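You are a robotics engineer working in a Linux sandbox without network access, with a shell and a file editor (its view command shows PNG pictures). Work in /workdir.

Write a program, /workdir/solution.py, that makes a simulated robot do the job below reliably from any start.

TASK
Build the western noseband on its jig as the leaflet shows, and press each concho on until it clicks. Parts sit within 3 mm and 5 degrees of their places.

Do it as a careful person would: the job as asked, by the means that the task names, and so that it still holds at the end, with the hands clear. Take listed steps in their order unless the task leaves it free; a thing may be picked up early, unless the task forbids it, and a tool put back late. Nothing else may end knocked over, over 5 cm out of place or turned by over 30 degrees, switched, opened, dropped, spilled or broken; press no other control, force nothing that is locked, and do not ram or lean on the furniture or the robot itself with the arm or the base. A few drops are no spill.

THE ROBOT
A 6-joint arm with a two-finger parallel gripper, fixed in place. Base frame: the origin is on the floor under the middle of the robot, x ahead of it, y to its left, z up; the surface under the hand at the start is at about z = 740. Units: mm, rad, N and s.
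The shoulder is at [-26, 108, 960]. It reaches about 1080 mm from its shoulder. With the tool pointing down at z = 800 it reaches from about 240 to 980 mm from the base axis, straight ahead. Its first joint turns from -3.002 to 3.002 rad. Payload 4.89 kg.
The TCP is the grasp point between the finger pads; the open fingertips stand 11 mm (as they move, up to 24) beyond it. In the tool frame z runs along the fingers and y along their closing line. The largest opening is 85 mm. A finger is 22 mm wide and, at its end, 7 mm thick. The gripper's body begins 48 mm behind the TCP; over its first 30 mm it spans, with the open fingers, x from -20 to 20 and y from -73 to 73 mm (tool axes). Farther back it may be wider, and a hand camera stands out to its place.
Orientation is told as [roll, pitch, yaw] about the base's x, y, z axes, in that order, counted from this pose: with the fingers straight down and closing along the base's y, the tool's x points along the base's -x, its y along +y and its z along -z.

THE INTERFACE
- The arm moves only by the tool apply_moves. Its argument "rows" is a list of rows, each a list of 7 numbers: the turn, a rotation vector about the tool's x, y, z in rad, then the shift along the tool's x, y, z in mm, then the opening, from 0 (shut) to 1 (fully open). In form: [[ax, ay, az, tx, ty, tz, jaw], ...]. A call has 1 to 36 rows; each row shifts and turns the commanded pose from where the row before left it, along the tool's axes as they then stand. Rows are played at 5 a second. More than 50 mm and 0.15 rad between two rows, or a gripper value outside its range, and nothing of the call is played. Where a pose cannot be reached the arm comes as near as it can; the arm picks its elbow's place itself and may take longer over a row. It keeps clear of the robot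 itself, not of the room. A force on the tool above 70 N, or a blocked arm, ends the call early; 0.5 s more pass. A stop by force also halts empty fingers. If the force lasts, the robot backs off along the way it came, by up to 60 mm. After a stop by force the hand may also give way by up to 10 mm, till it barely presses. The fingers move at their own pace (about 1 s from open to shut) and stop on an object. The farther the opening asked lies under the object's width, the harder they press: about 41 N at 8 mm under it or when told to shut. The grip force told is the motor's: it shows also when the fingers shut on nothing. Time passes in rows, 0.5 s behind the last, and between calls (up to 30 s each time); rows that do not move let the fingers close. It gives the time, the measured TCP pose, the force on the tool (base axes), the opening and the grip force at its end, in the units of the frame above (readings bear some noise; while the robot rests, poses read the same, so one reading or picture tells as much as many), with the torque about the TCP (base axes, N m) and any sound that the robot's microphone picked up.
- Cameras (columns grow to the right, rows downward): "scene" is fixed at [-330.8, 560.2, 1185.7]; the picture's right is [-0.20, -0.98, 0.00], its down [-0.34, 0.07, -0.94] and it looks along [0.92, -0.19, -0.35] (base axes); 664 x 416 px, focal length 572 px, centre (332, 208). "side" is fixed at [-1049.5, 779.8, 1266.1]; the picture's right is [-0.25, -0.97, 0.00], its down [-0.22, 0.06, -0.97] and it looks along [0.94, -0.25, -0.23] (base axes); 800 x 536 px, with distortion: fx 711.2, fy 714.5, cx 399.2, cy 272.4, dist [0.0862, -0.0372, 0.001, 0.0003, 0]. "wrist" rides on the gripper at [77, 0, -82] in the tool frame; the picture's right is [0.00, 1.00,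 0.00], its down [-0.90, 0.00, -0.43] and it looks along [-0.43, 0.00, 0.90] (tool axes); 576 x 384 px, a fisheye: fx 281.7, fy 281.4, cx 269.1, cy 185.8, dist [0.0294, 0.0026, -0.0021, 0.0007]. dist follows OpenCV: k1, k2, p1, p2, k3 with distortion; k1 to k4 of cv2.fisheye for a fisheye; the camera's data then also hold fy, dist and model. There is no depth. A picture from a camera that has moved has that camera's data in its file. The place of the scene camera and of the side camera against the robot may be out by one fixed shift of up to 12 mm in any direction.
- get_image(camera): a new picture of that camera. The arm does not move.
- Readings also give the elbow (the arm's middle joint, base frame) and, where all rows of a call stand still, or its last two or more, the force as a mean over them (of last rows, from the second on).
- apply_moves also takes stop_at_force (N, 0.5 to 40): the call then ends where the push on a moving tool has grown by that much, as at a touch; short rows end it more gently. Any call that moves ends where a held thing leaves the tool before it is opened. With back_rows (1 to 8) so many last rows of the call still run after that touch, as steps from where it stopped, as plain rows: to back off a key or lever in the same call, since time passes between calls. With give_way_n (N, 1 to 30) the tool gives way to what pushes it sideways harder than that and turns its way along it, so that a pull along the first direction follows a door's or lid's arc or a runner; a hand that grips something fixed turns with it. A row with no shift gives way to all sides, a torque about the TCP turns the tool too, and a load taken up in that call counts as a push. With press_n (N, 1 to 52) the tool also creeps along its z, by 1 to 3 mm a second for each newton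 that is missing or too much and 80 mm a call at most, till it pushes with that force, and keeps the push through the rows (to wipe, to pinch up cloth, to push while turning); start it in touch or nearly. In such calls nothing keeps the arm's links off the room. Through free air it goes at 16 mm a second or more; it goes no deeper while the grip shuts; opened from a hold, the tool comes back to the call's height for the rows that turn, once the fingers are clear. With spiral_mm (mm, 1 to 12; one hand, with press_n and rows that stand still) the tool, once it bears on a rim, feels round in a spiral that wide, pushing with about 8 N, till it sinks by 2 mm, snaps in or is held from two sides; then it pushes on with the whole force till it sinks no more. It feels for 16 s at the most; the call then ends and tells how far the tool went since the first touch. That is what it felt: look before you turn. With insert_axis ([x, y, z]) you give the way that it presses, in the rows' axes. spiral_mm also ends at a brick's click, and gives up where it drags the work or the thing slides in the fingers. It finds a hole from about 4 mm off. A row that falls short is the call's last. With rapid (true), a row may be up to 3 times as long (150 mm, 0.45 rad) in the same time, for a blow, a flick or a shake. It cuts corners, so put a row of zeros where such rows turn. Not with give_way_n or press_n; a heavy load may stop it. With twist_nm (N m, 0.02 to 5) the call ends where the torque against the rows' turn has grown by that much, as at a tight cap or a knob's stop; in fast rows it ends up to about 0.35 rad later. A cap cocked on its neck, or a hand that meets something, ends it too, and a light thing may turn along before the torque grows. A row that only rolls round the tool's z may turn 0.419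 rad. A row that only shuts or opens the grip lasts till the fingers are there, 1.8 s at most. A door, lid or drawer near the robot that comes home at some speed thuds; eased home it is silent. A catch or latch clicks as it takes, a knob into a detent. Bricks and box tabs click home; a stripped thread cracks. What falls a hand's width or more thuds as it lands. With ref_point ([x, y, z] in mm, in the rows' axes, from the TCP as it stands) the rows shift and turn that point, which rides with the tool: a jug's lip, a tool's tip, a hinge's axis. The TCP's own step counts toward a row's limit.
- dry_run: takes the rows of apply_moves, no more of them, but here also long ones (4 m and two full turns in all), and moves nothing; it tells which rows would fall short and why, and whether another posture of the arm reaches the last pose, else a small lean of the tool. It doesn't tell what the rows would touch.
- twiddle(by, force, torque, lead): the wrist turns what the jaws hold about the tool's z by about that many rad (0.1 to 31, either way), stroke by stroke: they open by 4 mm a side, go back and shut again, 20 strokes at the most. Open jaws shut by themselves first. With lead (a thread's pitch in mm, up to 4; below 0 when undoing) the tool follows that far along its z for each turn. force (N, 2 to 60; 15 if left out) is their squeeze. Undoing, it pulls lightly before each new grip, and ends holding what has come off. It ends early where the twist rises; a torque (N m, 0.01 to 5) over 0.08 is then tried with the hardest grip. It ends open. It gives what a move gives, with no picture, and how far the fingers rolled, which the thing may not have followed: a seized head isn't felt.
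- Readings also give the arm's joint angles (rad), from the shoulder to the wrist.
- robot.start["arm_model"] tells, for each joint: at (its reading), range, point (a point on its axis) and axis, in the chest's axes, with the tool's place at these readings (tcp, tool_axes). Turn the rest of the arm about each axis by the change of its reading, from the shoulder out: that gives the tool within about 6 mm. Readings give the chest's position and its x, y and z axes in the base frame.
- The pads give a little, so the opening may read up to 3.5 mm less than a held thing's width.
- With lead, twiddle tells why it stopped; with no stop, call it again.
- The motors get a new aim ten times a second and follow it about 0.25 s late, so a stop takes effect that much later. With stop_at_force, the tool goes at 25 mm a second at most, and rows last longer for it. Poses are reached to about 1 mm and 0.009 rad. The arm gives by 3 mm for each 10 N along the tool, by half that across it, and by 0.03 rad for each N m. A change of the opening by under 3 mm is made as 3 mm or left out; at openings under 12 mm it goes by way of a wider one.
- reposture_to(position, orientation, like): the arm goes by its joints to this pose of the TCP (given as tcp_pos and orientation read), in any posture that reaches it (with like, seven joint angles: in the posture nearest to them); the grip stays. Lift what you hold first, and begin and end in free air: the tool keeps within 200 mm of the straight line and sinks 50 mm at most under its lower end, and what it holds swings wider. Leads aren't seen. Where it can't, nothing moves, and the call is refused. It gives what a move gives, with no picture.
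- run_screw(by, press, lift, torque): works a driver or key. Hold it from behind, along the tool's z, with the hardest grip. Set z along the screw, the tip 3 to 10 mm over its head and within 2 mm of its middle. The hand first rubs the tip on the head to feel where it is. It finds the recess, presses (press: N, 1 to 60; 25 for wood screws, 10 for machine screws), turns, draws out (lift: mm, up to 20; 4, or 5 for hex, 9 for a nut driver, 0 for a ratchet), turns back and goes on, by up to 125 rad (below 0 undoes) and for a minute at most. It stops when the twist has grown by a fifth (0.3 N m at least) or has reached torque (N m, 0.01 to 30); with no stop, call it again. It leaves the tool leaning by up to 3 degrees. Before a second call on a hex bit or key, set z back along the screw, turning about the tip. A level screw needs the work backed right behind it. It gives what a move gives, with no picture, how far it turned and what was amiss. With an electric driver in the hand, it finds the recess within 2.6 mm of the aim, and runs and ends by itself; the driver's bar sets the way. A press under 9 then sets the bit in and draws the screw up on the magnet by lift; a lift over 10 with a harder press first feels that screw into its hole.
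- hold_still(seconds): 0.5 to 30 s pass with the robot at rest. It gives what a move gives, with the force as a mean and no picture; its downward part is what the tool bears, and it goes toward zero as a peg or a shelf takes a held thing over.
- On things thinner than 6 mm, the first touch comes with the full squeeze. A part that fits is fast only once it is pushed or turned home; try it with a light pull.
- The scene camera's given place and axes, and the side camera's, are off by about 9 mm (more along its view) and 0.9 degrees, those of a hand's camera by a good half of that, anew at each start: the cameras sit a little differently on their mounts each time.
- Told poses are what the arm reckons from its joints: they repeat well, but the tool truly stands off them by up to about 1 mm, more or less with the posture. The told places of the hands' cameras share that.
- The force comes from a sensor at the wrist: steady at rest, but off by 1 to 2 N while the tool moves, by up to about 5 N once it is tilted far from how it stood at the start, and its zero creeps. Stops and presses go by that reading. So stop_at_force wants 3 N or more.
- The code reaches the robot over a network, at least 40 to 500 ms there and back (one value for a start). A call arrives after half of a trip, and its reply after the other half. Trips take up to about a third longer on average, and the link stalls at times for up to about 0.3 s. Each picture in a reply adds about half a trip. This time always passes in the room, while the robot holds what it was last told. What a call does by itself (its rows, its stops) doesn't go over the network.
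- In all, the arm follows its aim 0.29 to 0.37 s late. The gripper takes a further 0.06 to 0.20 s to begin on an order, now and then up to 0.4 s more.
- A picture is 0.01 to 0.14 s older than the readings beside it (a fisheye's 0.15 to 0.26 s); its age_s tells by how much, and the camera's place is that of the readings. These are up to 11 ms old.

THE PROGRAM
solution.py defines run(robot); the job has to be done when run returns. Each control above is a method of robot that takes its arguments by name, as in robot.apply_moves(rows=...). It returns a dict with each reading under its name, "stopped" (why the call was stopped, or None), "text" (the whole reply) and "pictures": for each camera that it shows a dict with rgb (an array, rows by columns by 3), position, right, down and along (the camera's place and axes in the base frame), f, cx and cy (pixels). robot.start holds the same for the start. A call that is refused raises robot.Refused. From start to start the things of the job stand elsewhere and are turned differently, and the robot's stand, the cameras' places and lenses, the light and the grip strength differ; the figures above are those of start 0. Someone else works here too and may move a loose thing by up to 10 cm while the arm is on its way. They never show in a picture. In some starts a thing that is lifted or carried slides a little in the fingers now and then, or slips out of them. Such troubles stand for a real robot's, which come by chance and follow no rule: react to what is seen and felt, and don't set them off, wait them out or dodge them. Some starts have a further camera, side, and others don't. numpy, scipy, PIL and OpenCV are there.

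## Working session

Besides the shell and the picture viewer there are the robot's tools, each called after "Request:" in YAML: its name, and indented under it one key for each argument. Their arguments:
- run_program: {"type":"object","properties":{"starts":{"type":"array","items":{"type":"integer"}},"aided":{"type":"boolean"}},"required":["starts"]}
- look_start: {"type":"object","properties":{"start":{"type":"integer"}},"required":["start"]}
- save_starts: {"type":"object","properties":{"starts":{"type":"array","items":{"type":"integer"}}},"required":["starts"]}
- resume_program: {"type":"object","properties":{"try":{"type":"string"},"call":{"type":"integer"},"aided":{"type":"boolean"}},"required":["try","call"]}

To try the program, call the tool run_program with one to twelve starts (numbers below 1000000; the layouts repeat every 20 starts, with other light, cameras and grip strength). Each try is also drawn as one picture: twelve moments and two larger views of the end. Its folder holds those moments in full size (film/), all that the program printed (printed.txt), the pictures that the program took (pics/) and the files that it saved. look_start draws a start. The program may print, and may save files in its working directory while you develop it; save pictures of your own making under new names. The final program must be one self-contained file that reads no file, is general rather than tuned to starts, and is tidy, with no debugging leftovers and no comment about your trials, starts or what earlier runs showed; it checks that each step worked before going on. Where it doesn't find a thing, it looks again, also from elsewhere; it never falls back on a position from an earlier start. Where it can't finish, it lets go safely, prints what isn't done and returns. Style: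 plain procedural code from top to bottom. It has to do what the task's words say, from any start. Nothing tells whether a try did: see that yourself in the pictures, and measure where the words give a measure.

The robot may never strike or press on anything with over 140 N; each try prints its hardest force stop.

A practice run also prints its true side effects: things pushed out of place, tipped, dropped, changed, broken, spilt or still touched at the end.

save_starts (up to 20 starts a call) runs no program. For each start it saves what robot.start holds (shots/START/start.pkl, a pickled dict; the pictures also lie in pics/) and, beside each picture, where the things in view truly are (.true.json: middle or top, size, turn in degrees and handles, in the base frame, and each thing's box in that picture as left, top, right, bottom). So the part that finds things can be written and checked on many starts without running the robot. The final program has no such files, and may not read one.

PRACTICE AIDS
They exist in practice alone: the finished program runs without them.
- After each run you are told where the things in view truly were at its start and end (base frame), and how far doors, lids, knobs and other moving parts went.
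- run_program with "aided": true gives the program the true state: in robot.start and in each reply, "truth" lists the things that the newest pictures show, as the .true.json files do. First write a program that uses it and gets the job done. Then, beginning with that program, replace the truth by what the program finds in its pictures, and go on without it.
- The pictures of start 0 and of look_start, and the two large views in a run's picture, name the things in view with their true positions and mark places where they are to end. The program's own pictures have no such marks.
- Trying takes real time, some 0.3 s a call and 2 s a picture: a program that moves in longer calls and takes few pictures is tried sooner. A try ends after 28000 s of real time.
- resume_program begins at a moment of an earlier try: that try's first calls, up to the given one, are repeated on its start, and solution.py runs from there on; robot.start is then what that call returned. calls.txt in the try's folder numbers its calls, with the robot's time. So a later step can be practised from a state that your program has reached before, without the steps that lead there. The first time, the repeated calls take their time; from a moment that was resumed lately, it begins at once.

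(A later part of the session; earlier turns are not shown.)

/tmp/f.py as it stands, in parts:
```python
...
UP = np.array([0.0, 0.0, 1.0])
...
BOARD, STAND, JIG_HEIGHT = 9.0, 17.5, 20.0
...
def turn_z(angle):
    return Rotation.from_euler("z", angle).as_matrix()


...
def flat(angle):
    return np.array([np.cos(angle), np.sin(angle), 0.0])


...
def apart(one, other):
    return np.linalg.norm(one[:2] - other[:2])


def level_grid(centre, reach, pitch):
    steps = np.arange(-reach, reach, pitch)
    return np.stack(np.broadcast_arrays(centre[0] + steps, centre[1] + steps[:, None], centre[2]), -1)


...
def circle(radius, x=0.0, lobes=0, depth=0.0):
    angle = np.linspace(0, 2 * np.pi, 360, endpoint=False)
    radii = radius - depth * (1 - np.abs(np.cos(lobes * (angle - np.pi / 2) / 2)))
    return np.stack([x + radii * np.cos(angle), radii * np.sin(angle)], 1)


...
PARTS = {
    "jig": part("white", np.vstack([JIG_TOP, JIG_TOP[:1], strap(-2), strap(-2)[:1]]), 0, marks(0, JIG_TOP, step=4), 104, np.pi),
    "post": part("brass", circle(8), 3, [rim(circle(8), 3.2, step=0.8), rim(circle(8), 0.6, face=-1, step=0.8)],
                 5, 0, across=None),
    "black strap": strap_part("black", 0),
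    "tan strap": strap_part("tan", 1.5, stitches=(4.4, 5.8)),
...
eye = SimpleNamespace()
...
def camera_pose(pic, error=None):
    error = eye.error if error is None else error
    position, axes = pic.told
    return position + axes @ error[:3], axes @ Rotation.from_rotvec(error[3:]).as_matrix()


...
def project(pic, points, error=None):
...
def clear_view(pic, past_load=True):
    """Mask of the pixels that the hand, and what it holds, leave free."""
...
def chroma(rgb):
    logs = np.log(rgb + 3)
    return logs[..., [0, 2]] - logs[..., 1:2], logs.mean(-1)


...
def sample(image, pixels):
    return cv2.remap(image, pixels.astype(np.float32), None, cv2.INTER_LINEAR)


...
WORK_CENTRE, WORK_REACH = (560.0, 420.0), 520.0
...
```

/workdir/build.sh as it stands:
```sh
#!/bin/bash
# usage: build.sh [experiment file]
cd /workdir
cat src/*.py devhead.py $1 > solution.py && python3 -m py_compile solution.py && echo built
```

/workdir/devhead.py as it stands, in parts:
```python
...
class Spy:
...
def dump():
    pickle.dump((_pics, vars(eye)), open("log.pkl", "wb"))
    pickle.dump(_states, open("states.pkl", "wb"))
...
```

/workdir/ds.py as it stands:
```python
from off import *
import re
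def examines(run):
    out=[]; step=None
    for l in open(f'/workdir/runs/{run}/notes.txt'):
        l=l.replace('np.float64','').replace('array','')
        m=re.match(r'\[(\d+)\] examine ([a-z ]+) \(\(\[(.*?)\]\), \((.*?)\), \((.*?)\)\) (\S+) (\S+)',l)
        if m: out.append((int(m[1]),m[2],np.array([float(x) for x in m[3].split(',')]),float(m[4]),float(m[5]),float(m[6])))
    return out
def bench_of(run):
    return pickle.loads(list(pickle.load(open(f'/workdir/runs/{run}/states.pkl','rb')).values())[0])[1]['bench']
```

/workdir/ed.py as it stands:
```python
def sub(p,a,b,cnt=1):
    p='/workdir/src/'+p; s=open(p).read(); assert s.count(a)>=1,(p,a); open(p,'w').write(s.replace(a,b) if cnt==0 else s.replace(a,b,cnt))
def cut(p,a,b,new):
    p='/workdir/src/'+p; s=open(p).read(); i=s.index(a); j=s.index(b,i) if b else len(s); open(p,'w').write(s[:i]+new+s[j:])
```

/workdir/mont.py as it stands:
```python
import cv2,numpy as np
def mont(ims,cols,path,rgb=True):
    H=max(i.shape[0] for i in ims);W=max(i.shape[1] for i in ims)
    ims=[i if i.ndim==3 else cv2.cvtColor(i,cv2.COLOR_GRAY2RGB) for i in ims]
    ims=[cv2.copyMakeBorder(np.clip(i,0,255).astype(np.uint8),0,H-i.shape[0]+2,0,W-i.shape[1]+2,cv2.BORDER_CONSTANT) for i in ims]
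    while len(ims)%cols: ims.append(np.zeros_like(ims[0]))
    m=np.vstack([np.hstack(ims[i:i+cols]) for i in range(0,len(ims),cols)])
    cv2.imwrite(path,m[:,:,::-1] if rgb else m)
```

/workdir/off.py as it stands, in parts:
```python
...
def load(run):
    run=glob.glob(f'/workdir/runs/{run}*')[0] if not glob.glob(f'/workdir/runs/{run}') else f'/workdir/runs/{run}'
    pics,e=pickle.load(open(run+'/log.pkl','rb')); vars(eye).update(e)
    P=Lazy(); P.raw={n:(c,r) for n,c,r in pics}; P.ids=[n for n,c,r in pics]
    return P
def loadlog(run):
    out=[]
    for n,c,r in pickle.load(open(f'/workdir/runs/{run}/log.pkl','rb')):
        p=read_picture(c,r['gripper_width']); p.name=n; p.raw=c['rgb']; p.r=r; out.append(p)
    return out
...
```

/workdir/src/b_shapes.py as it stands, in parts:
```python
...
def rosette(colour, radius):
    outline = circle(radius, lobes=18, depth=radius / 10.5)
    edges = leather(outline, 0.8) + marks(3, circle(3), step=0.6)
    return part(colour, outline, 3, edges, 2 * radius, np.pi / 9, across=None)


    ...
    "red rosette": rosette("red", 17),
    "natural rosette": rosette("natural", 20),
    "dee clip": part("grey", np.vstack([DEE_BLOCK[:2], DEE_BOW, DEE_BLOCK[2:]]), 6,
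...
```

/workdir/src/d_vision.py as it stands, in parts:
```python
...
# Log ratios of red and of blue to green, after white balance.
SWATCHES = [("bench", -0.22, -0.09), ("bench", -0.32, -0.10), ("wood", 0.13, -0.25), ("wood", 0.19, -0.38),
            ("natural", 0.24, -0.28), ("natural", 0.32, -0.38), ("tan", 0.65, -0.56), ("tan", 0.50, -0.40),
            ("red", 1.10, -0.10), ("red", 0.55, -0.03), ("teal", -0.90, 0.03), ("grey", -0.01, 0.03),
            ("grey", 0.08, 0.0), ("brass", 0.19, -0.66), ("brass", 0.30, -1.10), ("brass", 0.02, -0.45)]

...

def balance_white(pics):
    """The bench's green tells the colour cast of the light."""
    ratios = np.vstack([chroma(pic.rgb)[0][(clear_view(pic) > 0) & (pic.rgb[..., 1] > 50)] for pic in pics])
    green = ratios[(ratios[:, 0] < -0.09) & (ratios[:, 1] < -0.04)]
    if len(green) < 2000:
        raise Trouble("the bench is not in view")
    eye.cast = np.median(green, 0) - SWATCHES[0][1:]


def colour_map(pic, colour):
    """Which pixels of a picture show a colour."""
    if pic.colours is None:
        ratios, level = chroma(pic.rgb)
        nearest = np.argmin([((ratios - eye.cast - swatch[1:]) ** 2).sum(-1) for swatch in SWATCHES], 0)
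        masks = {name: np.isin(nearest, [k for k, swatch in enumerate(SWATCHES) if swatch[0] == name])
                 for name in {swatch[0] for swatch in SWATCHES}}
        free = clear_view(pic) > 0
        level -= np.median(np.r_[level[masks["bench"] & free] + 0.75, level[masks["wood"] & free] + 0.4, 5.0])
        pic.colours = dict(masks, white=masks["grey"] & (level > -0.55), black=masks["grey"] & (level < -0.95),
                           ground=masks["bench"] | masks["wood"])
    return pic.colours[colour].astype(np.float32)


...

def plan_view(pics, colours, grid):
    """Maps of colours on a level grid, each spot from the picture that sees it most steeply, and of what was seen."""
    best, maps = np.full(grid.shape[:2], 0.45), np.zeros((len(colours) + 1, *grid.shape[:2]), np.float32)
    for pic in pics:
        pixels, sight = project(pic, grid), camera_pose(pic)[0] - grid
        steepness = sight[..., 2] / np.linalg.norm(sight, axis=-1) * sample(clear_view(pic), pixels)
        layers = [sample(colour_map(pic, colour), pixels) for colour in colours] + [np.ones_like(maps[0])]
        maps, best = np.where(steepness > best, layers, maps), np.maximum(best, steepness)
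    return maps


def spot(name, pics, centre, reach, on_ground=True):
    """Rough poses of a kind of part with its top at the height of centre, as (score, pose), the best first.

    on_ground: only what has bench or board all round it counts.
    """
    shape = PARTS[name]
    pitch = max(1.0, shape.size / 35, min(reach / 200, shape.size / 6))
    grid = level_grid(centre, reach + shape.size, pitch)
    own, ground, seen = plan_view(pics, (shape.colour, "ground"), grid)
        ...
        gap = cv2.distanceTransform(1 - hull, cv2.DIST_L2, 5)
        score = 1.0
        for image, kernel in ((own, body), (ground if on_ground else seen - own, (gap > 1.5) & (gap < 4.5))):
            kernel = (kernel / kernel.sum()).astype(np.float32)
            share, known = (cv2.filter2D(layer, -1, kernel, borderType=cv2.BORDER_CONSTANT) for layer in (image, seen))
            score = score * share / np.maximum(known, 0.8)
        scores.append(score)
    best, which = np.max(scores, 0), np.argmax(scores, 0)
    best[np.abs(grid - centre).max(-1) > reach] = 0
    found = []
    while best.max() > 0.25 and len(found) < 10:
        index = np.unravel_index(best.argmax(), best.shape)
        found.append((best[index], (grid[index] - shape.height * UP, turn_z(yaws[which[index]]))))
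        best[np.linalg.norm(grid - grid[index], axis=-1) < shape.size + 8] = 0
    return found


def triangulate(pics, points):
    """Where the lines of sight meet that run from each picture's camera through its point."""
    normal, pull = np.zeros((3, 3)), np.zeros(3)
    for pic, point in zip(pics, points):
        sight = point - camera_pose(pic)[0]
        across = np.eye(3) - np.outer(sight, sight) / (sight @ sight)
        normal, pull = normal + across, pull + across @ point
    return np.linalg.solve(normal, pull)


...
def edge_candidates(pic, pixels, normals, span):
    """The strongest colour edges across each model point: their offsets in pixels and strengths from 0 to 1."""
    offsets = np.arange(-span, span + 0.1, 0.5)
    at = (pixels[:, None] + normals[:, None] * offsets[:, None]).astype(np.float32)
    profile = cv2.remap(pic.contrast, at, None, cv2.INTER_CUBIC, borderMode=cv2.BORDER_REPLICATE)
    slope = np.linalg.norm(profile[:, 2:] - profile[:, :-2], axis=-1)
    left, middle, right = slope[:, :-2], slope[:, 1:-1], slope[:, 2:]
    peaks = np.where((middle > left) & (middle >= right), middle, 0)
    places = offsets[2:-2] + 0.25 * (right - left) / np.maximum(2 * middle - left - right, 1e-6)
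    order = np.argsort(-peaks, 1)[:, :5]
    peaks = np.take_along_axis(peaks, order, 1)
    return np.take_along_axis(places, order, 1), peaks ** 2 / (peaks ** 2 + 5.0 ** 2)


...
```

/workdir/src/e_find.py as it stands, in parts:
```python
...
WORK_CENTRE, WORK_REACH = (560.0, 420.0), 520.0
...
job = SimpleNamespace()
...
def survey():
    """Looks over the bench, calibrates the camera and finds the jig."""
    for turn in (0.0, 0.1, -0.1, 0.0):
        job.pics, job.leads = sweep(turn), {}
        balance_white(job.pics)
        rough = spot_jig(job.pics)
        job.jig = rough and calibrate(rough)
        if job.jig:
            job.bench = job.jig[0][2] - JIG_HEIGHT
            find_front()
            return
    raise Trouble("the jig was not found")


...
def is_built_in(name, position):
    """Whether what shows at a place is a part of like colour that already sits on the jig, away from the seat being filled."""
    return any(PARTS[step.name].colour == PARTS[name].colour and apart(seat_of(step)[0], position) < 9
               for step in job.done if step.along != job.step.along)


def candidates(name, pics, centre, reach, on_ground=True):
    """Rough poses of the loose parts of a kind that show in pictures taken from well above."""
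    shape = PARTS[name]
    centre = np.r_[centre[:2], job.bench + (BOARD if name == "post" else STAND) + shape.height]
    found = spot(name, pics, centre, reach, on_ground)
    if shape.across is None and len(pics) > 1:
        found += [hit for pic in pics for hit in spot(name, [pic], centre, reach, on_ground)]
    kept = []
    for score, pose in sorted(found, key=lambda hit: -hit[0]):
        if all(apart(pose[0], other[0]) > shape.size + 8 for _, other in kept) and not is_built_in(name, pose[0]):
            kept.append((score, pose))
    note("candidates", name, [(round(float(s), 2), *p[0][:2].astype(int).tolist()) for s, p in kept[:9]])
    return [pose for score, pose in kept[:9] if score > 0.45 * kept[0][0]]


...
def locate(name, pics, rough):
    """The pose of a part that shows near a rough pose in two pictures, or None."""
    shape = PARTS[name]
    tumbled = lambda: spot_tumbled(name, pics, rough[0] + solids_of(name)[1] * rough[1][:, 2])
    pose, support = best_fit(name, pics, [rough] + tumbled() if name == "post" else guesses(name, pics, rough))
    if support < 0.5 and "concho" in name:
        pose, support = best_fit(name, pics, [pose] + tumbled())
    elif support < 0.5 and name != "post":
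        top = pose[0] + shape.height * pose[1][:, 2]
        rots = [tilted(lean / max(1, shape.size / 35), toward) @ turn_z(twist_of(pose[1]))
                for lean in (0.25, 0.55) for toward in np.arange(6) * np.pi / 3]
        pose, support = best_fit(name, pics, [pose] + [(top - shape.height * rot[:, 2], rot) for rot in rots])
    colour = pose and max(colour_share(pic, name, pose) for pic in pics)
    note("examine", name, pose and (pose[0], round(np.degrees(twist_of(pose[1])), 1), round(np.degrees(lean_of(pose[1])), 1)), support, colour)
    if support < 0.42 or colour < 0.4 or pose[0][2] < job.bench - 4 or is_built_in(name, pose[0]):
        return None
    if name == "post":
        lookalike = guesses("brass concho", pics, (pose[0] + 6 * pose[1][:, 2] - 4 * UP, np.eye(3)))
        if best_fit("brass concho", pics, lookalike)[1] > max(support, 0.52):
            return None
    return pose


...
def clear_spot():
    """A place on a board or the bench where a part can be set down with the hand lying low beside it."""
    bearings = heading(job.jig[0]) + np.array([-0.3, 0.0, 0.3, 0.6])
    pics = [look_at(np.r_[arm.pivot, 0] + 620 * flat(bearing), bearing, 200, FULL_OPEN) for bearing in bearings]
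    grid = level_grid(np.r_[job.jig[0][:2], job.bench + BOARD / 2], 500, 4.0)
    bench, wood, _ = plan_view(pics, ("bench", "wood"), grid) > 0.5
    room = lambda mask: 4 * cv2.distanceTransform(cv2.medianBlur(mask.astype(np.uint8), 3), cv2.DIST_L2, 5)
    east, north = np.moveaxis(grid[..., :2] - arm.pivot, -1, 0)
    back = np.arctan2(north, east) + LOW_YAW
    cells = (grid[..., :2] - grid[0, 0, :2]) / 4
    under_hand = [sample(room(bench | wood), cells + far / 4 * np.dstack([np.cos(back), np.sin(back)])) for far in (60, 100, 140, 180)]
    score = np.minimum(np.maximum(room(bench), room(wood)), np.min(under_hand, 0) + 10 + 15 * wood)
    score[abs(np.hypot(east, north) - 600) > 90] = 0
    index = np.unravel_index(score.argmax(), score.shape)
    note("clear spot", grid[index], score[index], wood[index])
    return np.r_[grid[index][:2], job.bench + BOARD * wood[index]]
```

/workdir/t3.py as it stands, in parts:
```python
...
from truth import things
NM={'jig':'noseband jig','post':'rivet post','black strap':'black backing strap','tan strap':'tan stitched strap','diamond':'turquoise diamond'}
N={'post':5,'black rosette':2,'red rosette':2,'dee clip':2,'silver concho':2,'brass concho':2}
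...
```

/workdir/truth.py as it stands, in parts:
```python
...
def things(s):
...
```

View /workdir/v/a.png

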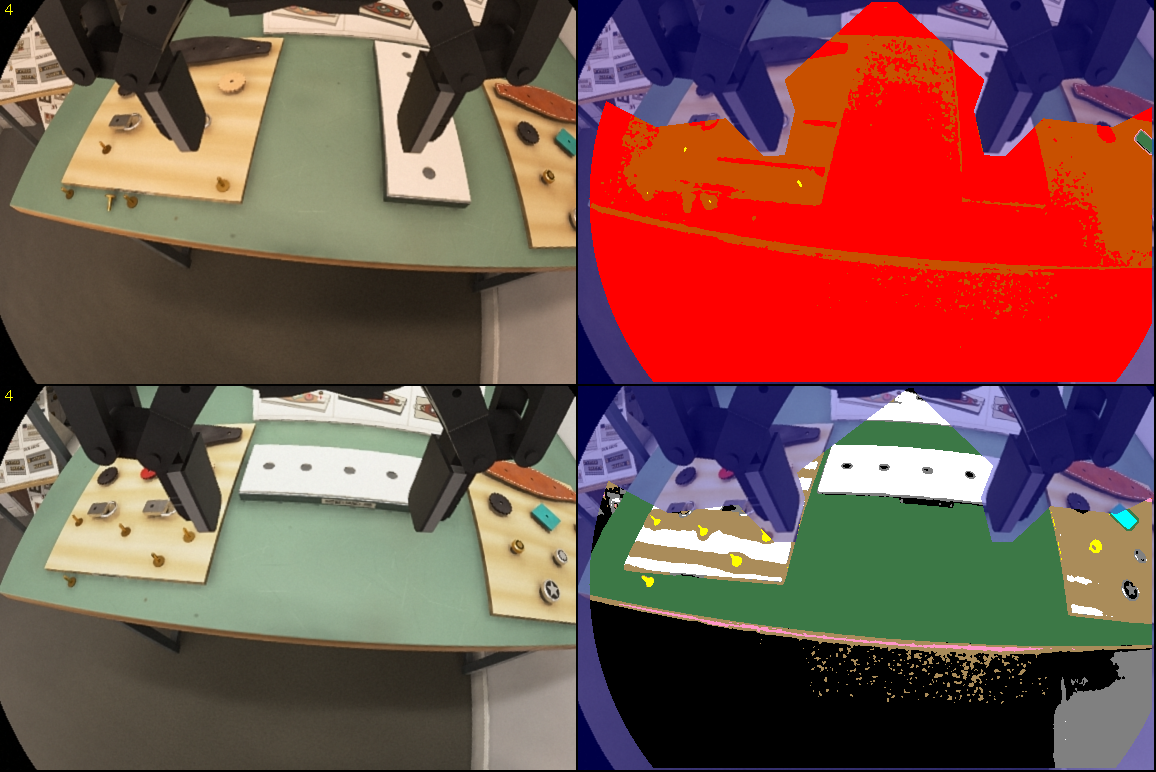

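```bash
cd /workdir && cat truth.py | head -30; ls shots | tr '\n' ' '; ls runs | tr '\n' ' '; python3 - <<'EOF'
import json
t=json.load(open('/workdir/shots/1/pics/000_scene.true.json')) if __import__('os').path.exists('/workdir/shots/1/pics/000_scene.true.json') else None
print(str(t)[:400])
import pickle
d=pickle.load(open('/workdir/runs/005_start1/log.pkl','rb')); print(type(d),len(d),[x[0] for x in d])
d=pickle.load(open('/workdir/runs/011_start22/log.pkl','rb')); print(type(d),len(d[0]))
EOF
```

```text
import json,pickle,glob,numpy as np
def things(s):
    out={}
    for c in ['scene','wrist','side']:
        try: d=json.load(open(f'/workdir/shots/{s}/pics/000_{c}.true.json'))
        except: continue
        for t in d['things']:
            out[(t['name'],tuple(t['centre']))]=t
    return list(out.values())
0 1 10 11 12 13 14 15 16 17 18 19 2 3 4 5 6 7 8 9 002_start0 003_start0 004_start0 005_start1 005_start10 005_start11 005_start12 005_start2 005_start3 005_start4 005_start5 005_start6 005_start7 005_start8 005_start9 006_start0 007_start0 008_start0 009_start0 010_start0 011_start22 011_start23 011_start24 011_start25 011_start26 011_start27 011_start28 011_start30 011_start31 011_start32 011_start33 011_start35 012_start0 013_start0 014_start0 015_start42 015_start43 015_start45 016_start42 016_start43 016_start56 017_start43 017_start44 017_start47 017_start50 018_start0 019_start0 020_start61 020_start65 020_start66 020_start68 020_start69 020_start71 {'time_s': 0.0, 'things': [{'name': 'noseband jig', 'centre': [605.0, 562.0, 750.0], 'size': [290.0, 104.0, 20.0], 'yaw': -45.0, 'tilt': 0, 'foot_top_z': [740.0, 760.0], 'box': [223, 124, 368, 175]}, {'name': 'rivet post', 'centre': [201.0, 691.0, 750.0], 'size': [16.0, 16.0, 20.0], 'yaw': 1.0, 'tilt': 0, 'foot_top_z':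 [740.0, 760.0], 'box': [99, 240, 108, 249]}, {'name': 'rivet post', 'centre': [
<class 'list'> 8 ['sweep', 'sweep', 'sweep', 'sweep', 'sweep', 'sweep', 'sweep', 'sweep']
<class 'tuple'> 31
```

```bash
cd /workdir && cat > sw.py <<'EOF'
from off import *
from truth import things
import os,re
def sweeps():
    seen=set()
    for run in sorted(glob.glob('/workdir/runs/0*')):
        b=os.path.basename(run); k=int(b[:3]); s=int(b.split('start')[1])
        if s in seen or k not in (5,11) and k<14 or k in (18,19) or not os.path.exists(run+'/log.pkl'): continue
        if k==5: pics=loadlog(b); eye.error=np.zeros(6)
        else:
            P=load(b); pics=[P[i] for i in P.ids[:8]]; eye.error=np.zeros(6)
        if len(pics)<8: continue
        seen.add(s); yield s,pics
def rgb_at(pics,pts):
    best=None
    for p in pics:
        px=project(p,pts)[None]; v=sample(clear_view(p),px)
        sight=camera_pose(p)[0]-pts.mean(0); st=sight[2]/np.linalg.norm(sight)*(v.mean()>.9)
        if best is None or st>best[0]: best=(st,sample(p.rgb,px)[0])
    return best[1]
def ring(c,r,z): return np.c_[circle(r)[::10]+c[:2],np.full(36,z)]
EOF
cat > t23.py <<'EOF'
from sw import *
f=lambda rgb:(np.median(chroma(rgb)[0],0),np.median(rgb,0))
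for s,pics in sweeps():
    T=things(s%20); g=lambda n:np.array([t for t in T if t['name']==n][0]['centre'])
    j=[t for t in T if t['name']=='noseband jig'][0]
    W=f(rgb_at(pics,np.c_[np.array(j['centre'][:2])+np.outer(np.linspace(-45,45,30),flat(np.radians(j['yaw']))[:2])+22*flat(np.radians(j['yaw']+90))[:2],np.full(30,760)]))
    grid=level_grid(np.r_[WORK_CENTRE,740],330,6.0)
    R=[]
    for p in pics:
        px=project(p,grid); sight=camera_pose(p)[0]-grid; ok=(sample(clear_view(p),px)>0)&(sight[...,2]/np.linalg.norm(sight,axis=-1)>.6)
        R.append(sample(p.rgb,px)[ok])
    R=np.vstack(R); c,l=chroma(R); keep=R[:,1]>50; c=c[keep]
    q=c[c[:,0]<np.percentile(c[:,0],25)]; B=np.median(q,0)
    for _ in range(4): B=np.median(c[np.linalg.norm(c-B,axis=1)<.08],0)
    N=f(rgb_at(pics,ring(g('natural rosette'),10,760))); O=f(rgb_at(pics,ring(g('natural rosette'),38,749)))
    print(s,'bench',B,f'{(np.linalg.norm(c-B,axis=1)<.08).mean():.2f}','white-b',W[0]-B,W[1].astype(int),'nat-b',N[0]-B,N[1].astype(int),'wood-b',O[0]-B,O[1].astype(int))
EOF
python3 t23.py | sed 's/  */ /g; s/\[ /[/g; s/ \]/]/g'
```

```text
1 bench [-0.18 -0.19] 0.34 white-b [0.2 0.11] [232 228 210] nat-b [0.39 -0.2] [211 170 114] wood-b [0.33 -0.19] [193 168 113]
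10 bench [-0.14 -0.21] 0.34 white-b [0.19 0.11] [202 193 174] nat-b [0.44 -0.2] [206 152 101] wood-b [0.34 -0.18] [189 154 103]
11 bench [-0.19 -0.14] 0.37 white-b [0.2 0.09] [232 231 222] nat-b [0.44 -0.21] [243 190 134] wood-b [0.34 -0.18] [210 181 130]
12 bench [-0.17 -0.2] 0.35 white-b [0.21 0.07] [196 188 165] nat-b [0.46 -0.22] [203 152 98] wood-b [0.35 -0.2] [177 147 96]
2 bench [-0.18 -0.17] 0.31 white-b [0.21 0.07] [210 204 184] nat-b [0.46 -0.21] [211 159 107] wood-b [0.35 -0.2] [187 157 105]
3 bench [-0.15 -0.2] 0.35 white-b [0.19 0.11] [187 180 163] nat-b [0.42 -0.19] [197 149 99] wood-b [0.34 -0.17] [179 148 100]
4 bench [-0.17 -0.18] 0.37 white-b [0.19 0.08] [190 187 169] nat-b [0.45 -0.21] [197 147 98] wood-b [0.33 -0.18] [179 151 105]
5 bench [-0.19 -0.17] 0.35 white-b [0.21 0.07] [170 167 150] nat-b [0.47 -0.22] [189 143 96] wood-b [0.35 -0.2] [160 136 93]
6 bench [-0.11 -0.19] 0.32 white-b [0.2 0.07] [187 171 151] nat-b [0.47 -0.22] [193 135 87] wood-b [0.34 -0.2] [167 131 87]
7 bench [-0.21 -0.12] 0.36 white-b [0.21 0.06] [210 210 199] nat-b [0.46 -0.22] [198 153 109] wood-b [0.35 -0.19] [176 153 111]
8 bench [-0.16 -0.19] 0.38 white-b [0.2 0.08] [202 194 174] nat-b [0.45 -0.21] [214 160 106] wood-b [0.35 -0.19] [185 153 103]
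9 bench [-0.21 -0.16] 0.34 white-b [0.2 0.07] [193 194 178] nat-b [0.43 -0.21] [184 147 100] wood-b [0.34 -0.18] [164 142 98]
22 bench [-0.19 -0.17] 0.34 white-b [0.21 0.07] [182 178 160] nat-b [0.47 -0.22] [161 120 79] wood-b [0.35 -0.2] [142 119 79]
23 bench [-0.2 -0.15] 0.35 white-b [0.2 0.1] [185 186 177] nat-b [0.42 -0.19] [191 153 107] wood-b [0.33 -0.17] [174 153 112]
24 bench [-0.2 -0.16] 0.38 white-b [0.2 0.06] [153 154 139] nat-b [0.46 -0.2] [170 130 89] wood-b [0.35 -0.19] [147 126 87]
25 bench [-0.21 -0.12] 0.35 white-b [0.22 0.08] [215 212 204] nat-b [0.4 -0.19] [228 186 136] wood-b [0.34 -0.17] [204 178 130]
26 bench [-0.12 -0.24] 0.32 white-b [0.2 0.1] [204 188 164] nat-b [0.42 -0.21] [194 143 90] wood-b [0.35 -0.19] [171 135 86]
27 bench [-0.15 -0.15] 0.38 white-b [0.2 0.1] [211 202 192] nat-b [0.44 -0.2] [195 145 101] wood-b [0.34 -0.17] [174 144 104]
28 bench [-0.11 -0.27] 0.36 white-b [0.17 0.12] [231 216 185] nat-b [0.38 -0.21] [221 168 102] wood-b [0.32 -0.19] [202 163 103]
30 bench [-0.2 -0.1] 0.33 white-b [0.19 0.09] [244 244 241] nat-b [0.43 -0.18] [229 180 134] wood-b [0.32 -0.19] [212 186 137]
31 bench [-0.2 -0.14] 0.37 white-b [0.19 0.11] [221 223 215] nat-b [0.36 -0.19] [226 194 137] wood-b [0.31 -0.18] [205 185 134]
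32 bench [-0.16 -0.21] 0.35 white-b [0.2 0.08] [212 204 178] nat-b [0.44 -0.22] [203 154 99] wood-b [0.35 -0.19] [172 142 93]
33 bench [-0.18 -0.18] 0.33 white-b [0.2 0.07] [184 182 162] nat-b [0.46 -0.23] [210 158 104] wood-b [0.34 -0.21] [157 133 89]
35 bench [-0.15 -0.17] 0.36 white-b [0.18 0.09] [219 211 194] nat-b [0.45 -0.2] [185 136 93] wood-b [0.34 -0.18] [165 136 95]
0 bench [-0.18 -0.14] 0.39 white-b [0.2 0.1] [207 203 195] nat-b [0.41 -0.19] [203 160 115] wood-b [0.33 -0.17] [193 164 118]
42 bench [-0.16 -0.19] 0.33 white-b [0.2 0.07] [185 177 158] nat-b [0.46 -0.22] [199 146 96] wood-b [0.35 -0.2] [171 140 93]
43 bench [-0.18 -0.17] 0.34 white-b [0.19 0.1] [227 225 209] nat-b [0.41 -0.2] [218 172 118] wood-b [0.33 -0.17] [199 170 121]
45 bench [-0.14 -0.19] 0.35 white-b [0.18 0.1] [232 223 205] nat-b [0.4 -0.18] [213 161 110] wood-b [0.33 -0.18] [193 158 111]
56 bench [-0.14 -0.21] 0.36 white-b [0.18 0.11] [207 199 181] nat-b [0.39 -0.2] [221 170 112] wood-b [0.31 -0.18] [206 172 118]
44 bench [-0.2 -0.13] 0.37 white-b [0.19 0.1] [212 213 205] nat-b [0.47 -0.22] [191 145 101] wood-b [0.34 -0.19] [170 147 106]
47 bench [-0.17 -0.2] 0.38 white-b [0.2 0.08] [185 179 158] nat-b [0.47 -0.22] [187 139 90] wood-b [0.35 -0.19] [162 136 90]
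50 bench [-0.13 -0.16] 0.32 white-b [0.14 0.13] [254 251 243] nat-b [0.4 -0.19] [239 182 128] wood-b [0.28 -0.17] [213 183 131]
61 bench [-0.14 -0.17] 0.34 white-b [0.17 0.11] [235 230 216] nat-b [0.38 -0.22] [222 176 118] wood-b [0.26 -0.17] [220 196 142]
65 bench [-0.2 -0.09] 0.36 white-b [0.2 0.08] [205 205 202] nat-b [0.41 -0.18] [189 153 115] wood-b [0.34 -0.17] [166 143 109]
66 bench [-0.2 -0.16] 0.33 white-b [0.21 0.07] [184 183 167] nat-b [0.47 -0.22] [185 141 95] wood-b [0.35 -0.2] [156 134 93]
68 bench [-0.04 -0.26] 0.38 white-b [0.16 0.12] [241 213 186] nat-b [0.31 -0.18] [238 180 115] wood-b [0.26 -0.16] [226 179 117]
69 bench [-0.18 -0.18] 0.34 white-b [0.2 0.07] [179 175 156] nat-b [0.46 -0.22] [193 145 97] wood-b [0.35 -0.19] [164 139 95]
71 bench [-0.15 -0.12] 0.39 white-b [0.2 0.07] [171 162 154] nat-b [0.46 -0.22] [205 150 105] wood-b [0.35 -0.2] [170 139 99]
```

```bash
cd /workdir && python3 - <<'EOF'
from ed import *
cut('d_vision.py','def balance_white','def colour_map','''def balance_white(pics, centre):
    """The bench, the largest green area round centre, tells the colour cast of the light."""
    grid = level_grid(centre, 330, 6.0)
    rgb = np.vstack([sample(pic.rgb, project(pic, grid))[steepness(pic, grid) > 0.6] for pic in pics])
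    ratios = chroma(rgb[rgb[:, 1] > 40])[0]
    green = np.median(ratios[ratios[:, 0] <= np.percentile(ratios[:, 0], 25)], 0)
    for _ in range(4):
        green = np.median(ratios[np.linalg.norm(ratios - green, axis=1) < 0.08], 0)
    eye.cast = green - SWATCHES[0][1:]


''')
sub('d_vision.py','''        free = clear_view(pic) > 0
''','''        glare = masks["grey"] & (pic.rgb[..., 0] > 215) & (ratios[..., 1] < min(eye.cast[1], 0) / 2 - 0.11)
        masks["wood"], masks["grey"] = masks["wood"] | glare, masks["grey"] & ~glare
        free = clear_view(pic) > 0
''')
cut('d_vision.py','def plan_view','def spot(','''def steepness(pic, grid):
    """The sine of the angle at which a picture looks down on each spot, or zero where it does not show it."""
    sight = camera_pose(pic)[0] - grid
    return sight[..., 2] / np.linalg.norm(sight, axis=-1) * sample(clear_view(pic), project(pic, grid))


def plan_view(pics, colours, grid):
    """Maps of colours on a level grid, each spot from the picture that sees it most steeply, and of what was seen."""
    best, maps = np.full(grid.shape[:2], 0.45), np.zeros((len(colours) + 1, *grid.shape[:2]), np.float32)
    for pic in pics:
        pixels, steep = project(pic, grid), steepness(pic, grid)
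        layers = [sample(colour_map(pic, colour), pixels) for colour in colours] + [np.ones_like(maps[0])]
        maps, best = np.where(steep > best, layers, maps), np.maximum(best, steep)
    return maps


def peaks(scores, grid, centre, reach, gap):
    """Indices of the best spots within reach of centre, at least a gap apart, the best first."""
    scores = np.where(np.abs(grid - centre).max(-1) > reach, 0, scores)
    found = []
    while scores.max() > 0.25 and len(found) < 10:
        found.append(np.unravel_index(scores.argmax(), scores.shape))
        scores[np.linalg.norm(grid - grid[found[-1]], axis=-1) < gap] = 0
    return found


def spot_disc(name, pics, centre, reach):
    """Like spot, for a round part that has nearly the colour of the boards: it goes by the edge alone."""
    shape = PARTS[name]
    grid = level_grid(centre, reach + shape.size, 1.5)
    offsets = np.arange(-18, 19) * 1.5
    offsets = offsets + 1j * offsets[:, None]
    ring = np.exp(-0.5 * ((abs(offsets) - 0.96 * shape.size) / 1.2) ** 2)
    ring = ring / ring.sum() * np.exp(2j * np.angle(offsets))
    best = np.zeros(grid.shape[:2])
    for pic in pics:
        pixels = project(pic, grid)
        down, right = np.gradient(sample(pic.contrast, pixels), axis=(0, 1))
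        edge = ((right + 1j * down) ** 2).sum(-1) * (steepness(pic, grid) > 0.6)
        edge /= abs(edge) + 4
        fit = cv2.filter2D(edge.real, -1, ring.real) + cv2.filter2D(edge.imag, -1, ring.imag)
        best = np.maximum(best, fit * cv2.blur(sample(colour_map(pic, "pale"), pixels), (17, 17)))
    return [(best[index], (grid[index] - shape.height * UP, np.eye(3)))
            for index in peaks(best, grid, centre, reach, shape.size + 8)]


''')
cut('d_vision.py',"    best[np.abs(grid - centre).max(-1) > reach] = 0","def triangulate",'''    return [(best[index], (grid[index] - shape.height * UP, turn_z(yaws[which[index]])))
            for index in peaks(best, grid, centre, reach, shape.size + 8)]


''')
sub('d_vision.py','''ground=masks["bench"] | masks["wood"])''','''ground=masks["bench"] | masks["wood"], pale=masks["natural"] | masks["wood"])''')
sub('d_vision.py',"    peaks = np.where((middle > left)","    crests = np.where((middle > left)")
sub('d_vision.py',"""    order = np.argsort(-peaks, 1)[:, :5]
    peaks = np.take_along_axis(peaks, order, 1)
    return np.take_along_axis(places, order, 1), peaks ** 2 / (peaks ** 2 + 5.0 ** 2)""","""    order = np.argsort(-crests, 1)[:, :5]
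    crests = np.take_along_axis(crests, order, 1)
    return np.take_along_axis(places, order, 1), crests ** 2 / (crests ** 2 + 5.0 ** 2)""")
sub('e_find.py',"balance_white(job.pics)","balance_white(job.pics, np.r_[WORK_CENTRE, job.bench])")
EOF
cat > t24.py <<'EOF'
from sw import *
for s,pics in sweeps():
    T=things(s%20); c=np.array([t for t in T if t['name']=='natural rosette'][0]['centre'])
    balance_white(pics,np.r_[WORK_CENTRE,740]); t=time.time()
    out=[]
    for f in (spot,spot_disc):
        h=f('natural rosette',pics,np.r_[WORK_CENTRE,760.5],WORK_REACH)
        out.append((round(max([float(a) for a,p in h if apart(p[0],c)<10],default=0),2),round(max([float(a) for a,p in h if apart(p[0],c)>=10],default=0),2)))
    print(s,out,end='; ')
print(time.time()-t)
EOF
python3 t24.py
```

```text
1 [(0, 0.4), (0.8, 0.41)]; 10 [(0.86, 0.26), (0.89, 0.4)]; 11 [(0.87, 0.28), (0.89, 0.45)]; 12 [(0.88, 0.34), (0.84, 0.36)]; 2 [(0.89, 0.4), (0.81, 0.39)]; 3 [(0.75, 0.27), (0.82, 0.39)]; 4 [(0.86, 0.28), (0, 0.83)]; 5 [(0.88, 0.31), (0.84, 0.39)]; 6 [(0.86, 0.27), (0.83, 0.39)]; 7 [(0.87, 0.28), (0.88, 0.4)]; 8 [(0.9, 0.27), (0.89, 0.38)]; 9 [(0, 0.85), (0.91, 0.38)]; 22 [(0.96, 0.29), (0, 0.89)]; 23 [(0.86, 0.26), (0.75, 0.39)]; 24 [(0.86, 0.26), (0.79, 0.37)]; 25 [(0.51, 0.27), (0, 0.8)]; 26 [(0.7, 0.3), (0.79, 0.39)]; 27 [(0.91, 0.26), (0.8, 0.41)]; 28 [(0, 0.41), (0.83, 0.37)]; 30 [(0.77, 0.27), (0.85, 0.41)]; 31 [(0, 0.26), (0.81, 0.44)]; 32 [(0, 0.86), (0, 0.85)]; 33 [(0.67, 0.27), (0.86, 0.44)]; 35 [(0.93, 0.26), (0, 0.82)]; 0 [(0.63, 0.28), (0.79, 0.39)]; 42 [(0.91, 0.3), (0.9, 0.42)]; 43 [(0.68, 0), (0.8, 0.39)]; 45 [(0, 0.34), (0.81, 0.46)]; 56 [(0, 0), (0.78, 0.48)]; 44 [(0.9, 0.25), (0.76, 0.38)]; 47 [(0.89, 0.28), (0, 0.89)]; 50 [(0, 0.27), (0.81, 0.42)]; 61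 [(0, 0), (0.73, 0.44)]; 65 [(0.33, 0.31), (0, 0.78)]; 66 [(0.89, 0.27), (0.82, 0.37)]; 68 [(0, 0.36), (0.69, 0.39)]; 69 [(0.86, 0.28), (0.9, 0.39)]; 71 [(0.89, 0.26), (0.88, 0.43)]; 3.5381267070770264
```

```bash
cd /workdir && python3 - <<'EOF'
from ed import *
cut('d_vision.py','SWATCHES = ','\n\nMOUNT','''SWATCHES = [("bench", -0.22, -0.09), ("bench", -0.32, -0.10), ("wood", 0.13, -0.25), ("wood", 0.19, -0.38),
            ("wood", 0.24, -0.28), ("wood", 0.32, -0.38), ("tan", 0.65, -0.56), ("tan", 0.50, -0.40),
            ("red", 1.10, -0.10), ("red", 0.55, -0.03), ("teal", -0.90, 0.03), ("grey", -0.01, 0.03),
            ("grey", 0.08, 0.0), ("brass", 0.19, -0.66), ("brass", 0.30, -1.10), ("brass", 0.02, -0.45)]''')
sub('d_vision.py',''', pale=masks["natural"] | masks["wood"])''',')')
sub('d_vision.py','colour_map(pic, "pale")','colour_map(pic, "wood")')
sub('b_shapes.py','rosette("natural", 20)','rosette("wood", 20)')
sub('d_vision.py','''    shape = PARTS[name]
    pitch = max(1.0''','''    shape = PARTS[name]
    if shape.colour == "wood":
        return spot_disc(name, pics, centre, reach)
    pitch = max(1.0''')
sub('e_find.py',"    if shape.across is None and len(pics) > 1:",'    if shape.across is None and shape.colour != "wood" and len(pics) > 1:')
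sub('e_find.py','''    room = lambda mask''','''    for score, pose in spot("natural rosette", pics, np.r_[job.jig[0][:2], job.bench + STAND + 3], 500):
        wood &= (score < 0.55) | (np.linalg.norm(grid - pose[0], axis=-1) > 35)
    room = lambda mask''')
EOF
cat > t25.py <<'EOF'
from ds import *
import os,collections
D=collections.defaultdict(list)
for run in sorted(glob.glob('/workdir/runs/01[67]*')+glob.glob('/workdir/runs/020*')):
    for call,name,pos,tw,lean,sup in examines(os.path.basename(run)):
        D[name].append((sup,lean))
for n,v in D.items():
    v=np.array(v); print(n,len(v),'level',np.sort(v[v[:,1]==0,0])[:14],'leaning',[(float(a),int(b)) for a,b in sorted(v[(v[:,1]>0)].tolist())][:14])
EOF
python3 t25.py | sed 's/  */ /g'
```

```text
post 142 level [0.56 0.57 0.57 0.58 0.58 0.58 0.58 0.58 0.58 0.58 0.58 0.58 0.58 0.58] leaning [(0.28, 42), (0.34, 9), (0.36, 17), (0.39, 23), (0.44, 24), (0.56, 110), (0.57, 109), (0.57, 111), (0.58, 110), (0.59, 110), (0.6, 113), (0.61, 110), (0.61, 111), (0.62, 15)]
black strap 26 level [0.72 0.73 0.74 0.75 0.75 0.75 0.75 0.76 0.76 0.76 0.77 0.77 0.77 0.77] leaning [(0.74, 7)]
tan strap 25 level [0.55 0.61 0.61 0.62 0.63 0.64 0.64 0.65 0.65 0.65 0.65 0.65 0.66 0.66] leaning [(0.65, 3), (0.74, 2), (0.74, 2), (0.74, 14)]
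diamond 23 level [0.6 0.6 0.65 0.66 0.67 0.69 0.69 0.7 0.7 0.72 0.73 0.73 0.73 0.77] leaning [(0.74, 21)]
black rosette 47 level [0.02 0.02 0.02 0.65 0.66 0.68 0.68 0.69 0.69 0.71 0.73 0.74 0.74 0.74] leaning []
dee clip 45 level [0.47 0.5 0.51 0.51 0.52 0.52 0.53 0.54 0.54 0.56 0.56 0.57 0.57 0.57] leaning [(0.61, 3), (0.61, 4), (0.62, 4)]
natural rosette 45 level [0.01 0.02 0.09 0.11 0.12 0.13 0.15 0.17 0.18 0.19 0.2 0.2 0.2 0.21] leaning [(0.23, 33), (0.26, 44), (0.43, 20), (0.45, 29), (0.47, 45), (0.48, 15)]
red rosette 41 level [0.63 0.66 0.67 0.67 0.67 0.67 0.68 0.68 0.68 0.69 0.69 0.7 0.7 0.7 ] leaning []
star concho 22 level [0.65 0.67 0.67 0.68 0.68 0.68 0.68 0.68 0.68 0.69 0.69 0.7 0.71 0.72] leaning []
silver concho 45 level [0.63 0.66 0.66 0.66 0.66 0.66 0.66 0.67 0.67 0.67 0.67 0.67 0.68 0.68] leaning []
brass concho 42 level [0.54 0.58 0.59 0.59 0.59 0.59 0.6 0.6 0.6 0.6 0.6 0.6 0.6 0.6 ] leaning []
```

```bash
cd /workdir && python3 - <<'EOF'
from ed import *
sub('e_find.py',"    if support < 0.42 or colour < 0.4 or pose[0][2] < job.bench - 4 or is_built_in(name, pose[0]):\n",
'''    if support < (0.55 if "rosette" in name else 0.42) or colour < 0.4:
        return None
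    if pose[0][2] < job.bench - 4 or is_built_in(name, pose[0]):
''')
EOF
cat > t26.py <<'EOF'
from sw import *
import off,multiprocessing as mp
off.note=lambda *a:None
N={'post':'rivet post','black strap':'black backing strap','tan strap':'tan stitched strap','diamond':'turquoise diamond'}
def truth(s,name):
    T=things(s%20)
    if 'concho' in name:
        d=[t for t in T if t['name']=='turquoise diamond'][0]; R=turn_z(np.radians(d['yaw']))
        return d['centre'],R
    return [np.array(t['centre']) for t in T if t['name']==N.get(name,name)]
def work(a):
    s,pics=a; cv2.setNumThreads(1); eye.error=np.zeros(6)
    balance_white(pics,np.r_[WORK_CENTRE,740]); job.bench=740; job.done=[]; out=[]
    j=[t for t in things(s%20) if t['name']=='noseband jig'][0]['centre']
    f=spot("jig", pics, np.r_[WORK_CENTRE, 760], WORK_REACH); out.append(f'jig {f[0][0]:.2f}/{apart(f[0][1][0],np.array(j)):.0f}' if f else 'NOJIG')
    for name in list(PARTS)[1:]:
        c=candidates(name,pics,WORK_CENTRE,WORK_REACH)
        if 'concho' in name:
            o,R=truth(s,name); n=1 if 'star' in name else 2
            out.append(name[:2]+str([((p[0]-o)@R)[:2].round(-1).astype(int).tolist() for p in c[:n]]).replace(' ',''))
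        else:
            ranks=sorted(min([k for k,p in enumerate(c) if apart(p[0],t)<20],default=99) for t in truth(s,name))
            if ranks!=list(range(len(ranks))): out.append(f'{name}{ranks}')
    return s,out
with mp.Pool(4) as p:
    for s,o in p.imap(work,sweeps()): print(s,*o)
EOF
nproc; time python3 t26.py
```

```text
2
Still running in the background as job /tmp/bash_jobs.1000/4c2109778dff (pid 4879).
```

```bash
cd /workdir; cat /tmp/bash_jobs.1000/4c2109778dff/stdout /tmp/bash_jobs.1000/4c2109778dff/stderr; cat /tmp/bash_jobs.1000/4c2109778dff/rc; ps aux | grep t26 | head
```

```text
2
1 jig 0.95/10 post[2, 3, 4, 5, 6] st[[-100,0]] si[[-30,-140],[0,-80]] br[[-80,-90],[-90,-80]]
10 jig 0.94/6 post[1, 2, 4, 5, 6] st[[-100,0]] si[[90,-80],[0,-80]] br[[-80,-80],[50,-140]]
11 jig 0.92/6 post[0, 2, 4, 5, 6] st[[-110,0]] si[[90,-80],[0,-70]] br[[40,-140],[-100,-80]]
12 jig 0.92/1 post[2, 3, 4, 5, 6] black rosette[0, 2] st[[-100,0]] si[[90,-80],[0,-80]] br[[40,-140],[-90,-80]]
2 jig 0.95/3 post[2, 4, 5, 6, 7] st[[-90,0]] si[[90,-80],[0,-70]] br[[-90,-70],[40,-140]]
3 jig 0.92/4 post[2, 3, 4, 5, 7] st[[-100,0]] si[[100,-80],[0,-80]] br[[-90,-80],[50,-140]]
4 jig 0.88/11 post[2, 3, 4, 5, 6] st[[-100,-10]] si[[0,-90],[80,-80]] br[[-100,-90],[30,-150]]
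5 jig 0.93/6 post[0, 3, 4, 5, 6] st[[-720,0]] si[[0,-80],[90,-80]] br[[30,-150],[-100,-90]]
6 jig 0.92/4 post[2, 3, 4, 5, 6] st[[-100,0]] si[[0,-80],[-50,-150]] br[[-90,-80],[30,-140]]
7 jig 0.93/9 post[2, 3, 4, 5, 6] st[[-690,-10]] si[[0,-90],[90,-90]] br[[40,-150],[-90,-80]]
8 jig 0.90/2 post[2, 3, 4, 5, 6] st[[-100,0]] si[[90,-80],[0,-80]] br[[-90,-80],[40,-150]]
9 jig 0.92/12 post[2, 3, 4, 5, 6] dee clip[99, 99] st[[-110,10]] si[[0,-70],[80,-70]] br[[-90,-70],[30,-140]]
22 jig 0.98/3 post[2, 3, 4, 6, 8] dee clip[1, 99] st[[-690,30]] si[[-10,-70],[90,-70]] br[[-90,-80],[40,-140]]
23 jig 0.88/9 post[1, 4, 5, 7, 99] red rosette[0, 99] dee clip[0, 99] st[[-100,-10]] si[[100,-90],[20,-90]] br[[-80,-90],[50,-140]]
24 jig 0.91/10 post[2, 3, 4, 5, 6] st[[-90,0]] si[[10,-80],[-40,-140]] br[[-80,-90],[-100,-80]]
25 jig 0.95/5 post[2, 3, 4, 5, 6] st[[-710,0]] si[[10,-90],[100,-90]] br[[50,-150],[-90,-90]]
26 jig 0.94/5 post[2, 3, 4, 5, 6] st[[-100,0]] si[[90,-80],[0,-80]] br[[-90,-90],[40,-150]]
27 jig 0.96/5 post[0, 3, 5, 99, 99] dee clip[0, 5] st[[-700,0]] si[[90,-80],[0,-80]] br[[-90,-80],[50,-140]]
28 jig 0.89/8 post[2, 3, 4, 5, 6] st[[-100,0]] si[[0,-80],[90,-80]] br[[-80,-80],[-100,-70]]
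30 jig 0.92/2 post[2, 3, 4, 5, 6] st[[-100,0]] si[[-50,-140],[0,-80]] br[[30,-130],[-90,-70]]
31 jig 0.95/5 post[2, 3, 4, 5, 6] st[[-710,30]] si[[-40,-140],[90,-80]] br[[50,-130],[-90,-80]]
32 jig 0.90/15 post[2, 6, 7, 99, 99] tan strap[99] st[[-90,-10]] si[[10,-80],[100,-90]] br[[50,-150],[-80,-80]]
33 jig 0.83/12 post[0, 3, 4, 5, 6] st[[-680,-10]] si[[0,-80],[100,-80]] br[[50,-150],[-80,-90]]
35 jig 0.88/1 post[0, 1, 2, 5, 7] dee clip[5, 99] st[[-100,0]] si[[100,-90],[-40,-140]] br[[50,-140],[-90,-80]]
0 jig 0.97/5 post[2, 3, 4, 5, 6] st[[-100,0]] si[[-40,-140],[0,-80]] br[[-90,-80],[50,-140]]
42 jig 0.96/3 post[2, 4, 5, 6, 7] st[[-90,0]] si[[90,-80],[0,-70]] br[[-90,-80],[50,-140]]
43 jig 0.91/9 post[0, 2, 4, 5, 6] st[[-100,-10]] si[[10,-90],[100,-90]] br[[50,-150],[-90,-80]]
45 jig 0.96/8 post[2, 3, 5, 6, 7] black rosette[0, 2] dee clip[0, 99] st[[-100,10]] si[[-40,-140],[90,-70]] br[[40,-130],[-110,-70]]
56 jig 0.95/7 post[2, 3, 4, 5, 7] st[[-720,0]] si[[80,-80],[0,-80]] br[[40,-140],[-100,-80]]
44 jig 0.89/3 post[2, 3, 4, 5, 6] st[[-100,0]] si[[90,-80],[0,-80]] br[[-90,-80],[40,-140]]
47 jig 0.92/5 post[2, 3, 4, 5, 6] st[[-700,0]] si[[-680,-20],[-50,-150]] br[[30,-140],[-90,-80]]
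50 jig 0.91/7 post[2, 3, 4, 5, 6] st[[-110,0]] si[[80,-80],[0,-80]] br[[30,-130],[-100,-70]]
61 jig 0.94/4 post[0, 1, 3, 4, 7] st[[-100,0]] si[[-40,-150],[0,-80]] br[[50,-140],[-80,-80]]
65 jig 0.97/5 post[2, 3, 4, 5, 6] dee clip[99, 99] st[[-100,0]] si[[-40,-130],[0,-70]] br[[40,-130],[-90,-70]]
66 jig 0.94/5 post[2, 3, 4, 5, 6] st[[-720,40]] si[[90,-80],[0,-80]] br[[-90,-80],[40,-150]]
68 jig 0.91/5 post[1, 3, 4, 6, 7] st[[-100,-10]] si[[80,-80],[0,-80]] br[[-90,-80],[40,-140]]
69 jig 0.92/5 post[2, 3, 4, 5, 6] black rosette[1, 2] dee clip[99, 99] st[[-100,0]] si[[90,-80],[0,-80]] br[[-90,-70],[30,-130]]
71 jig 0.96/4 post[0, 1, 4, 5, 6] st[[-100,0]] si[[90,-80],[0,-80]] br[[40,-140],[-90,-80]]

real	12m1.747s
user	22m26.288s
sys	1m5.440s
0
agent     4918  0.0  0.0   4320  2668 ?        S    16:40   0:00 grep t26
```

```bash
cd /workdir
cat > xfull.py <<'EOF'
_run = run
def run(robot):
    try:
        _run(Spy(robot))
    finally: dump()
EOF
./build.sh xfull.py
```

```text
built
```

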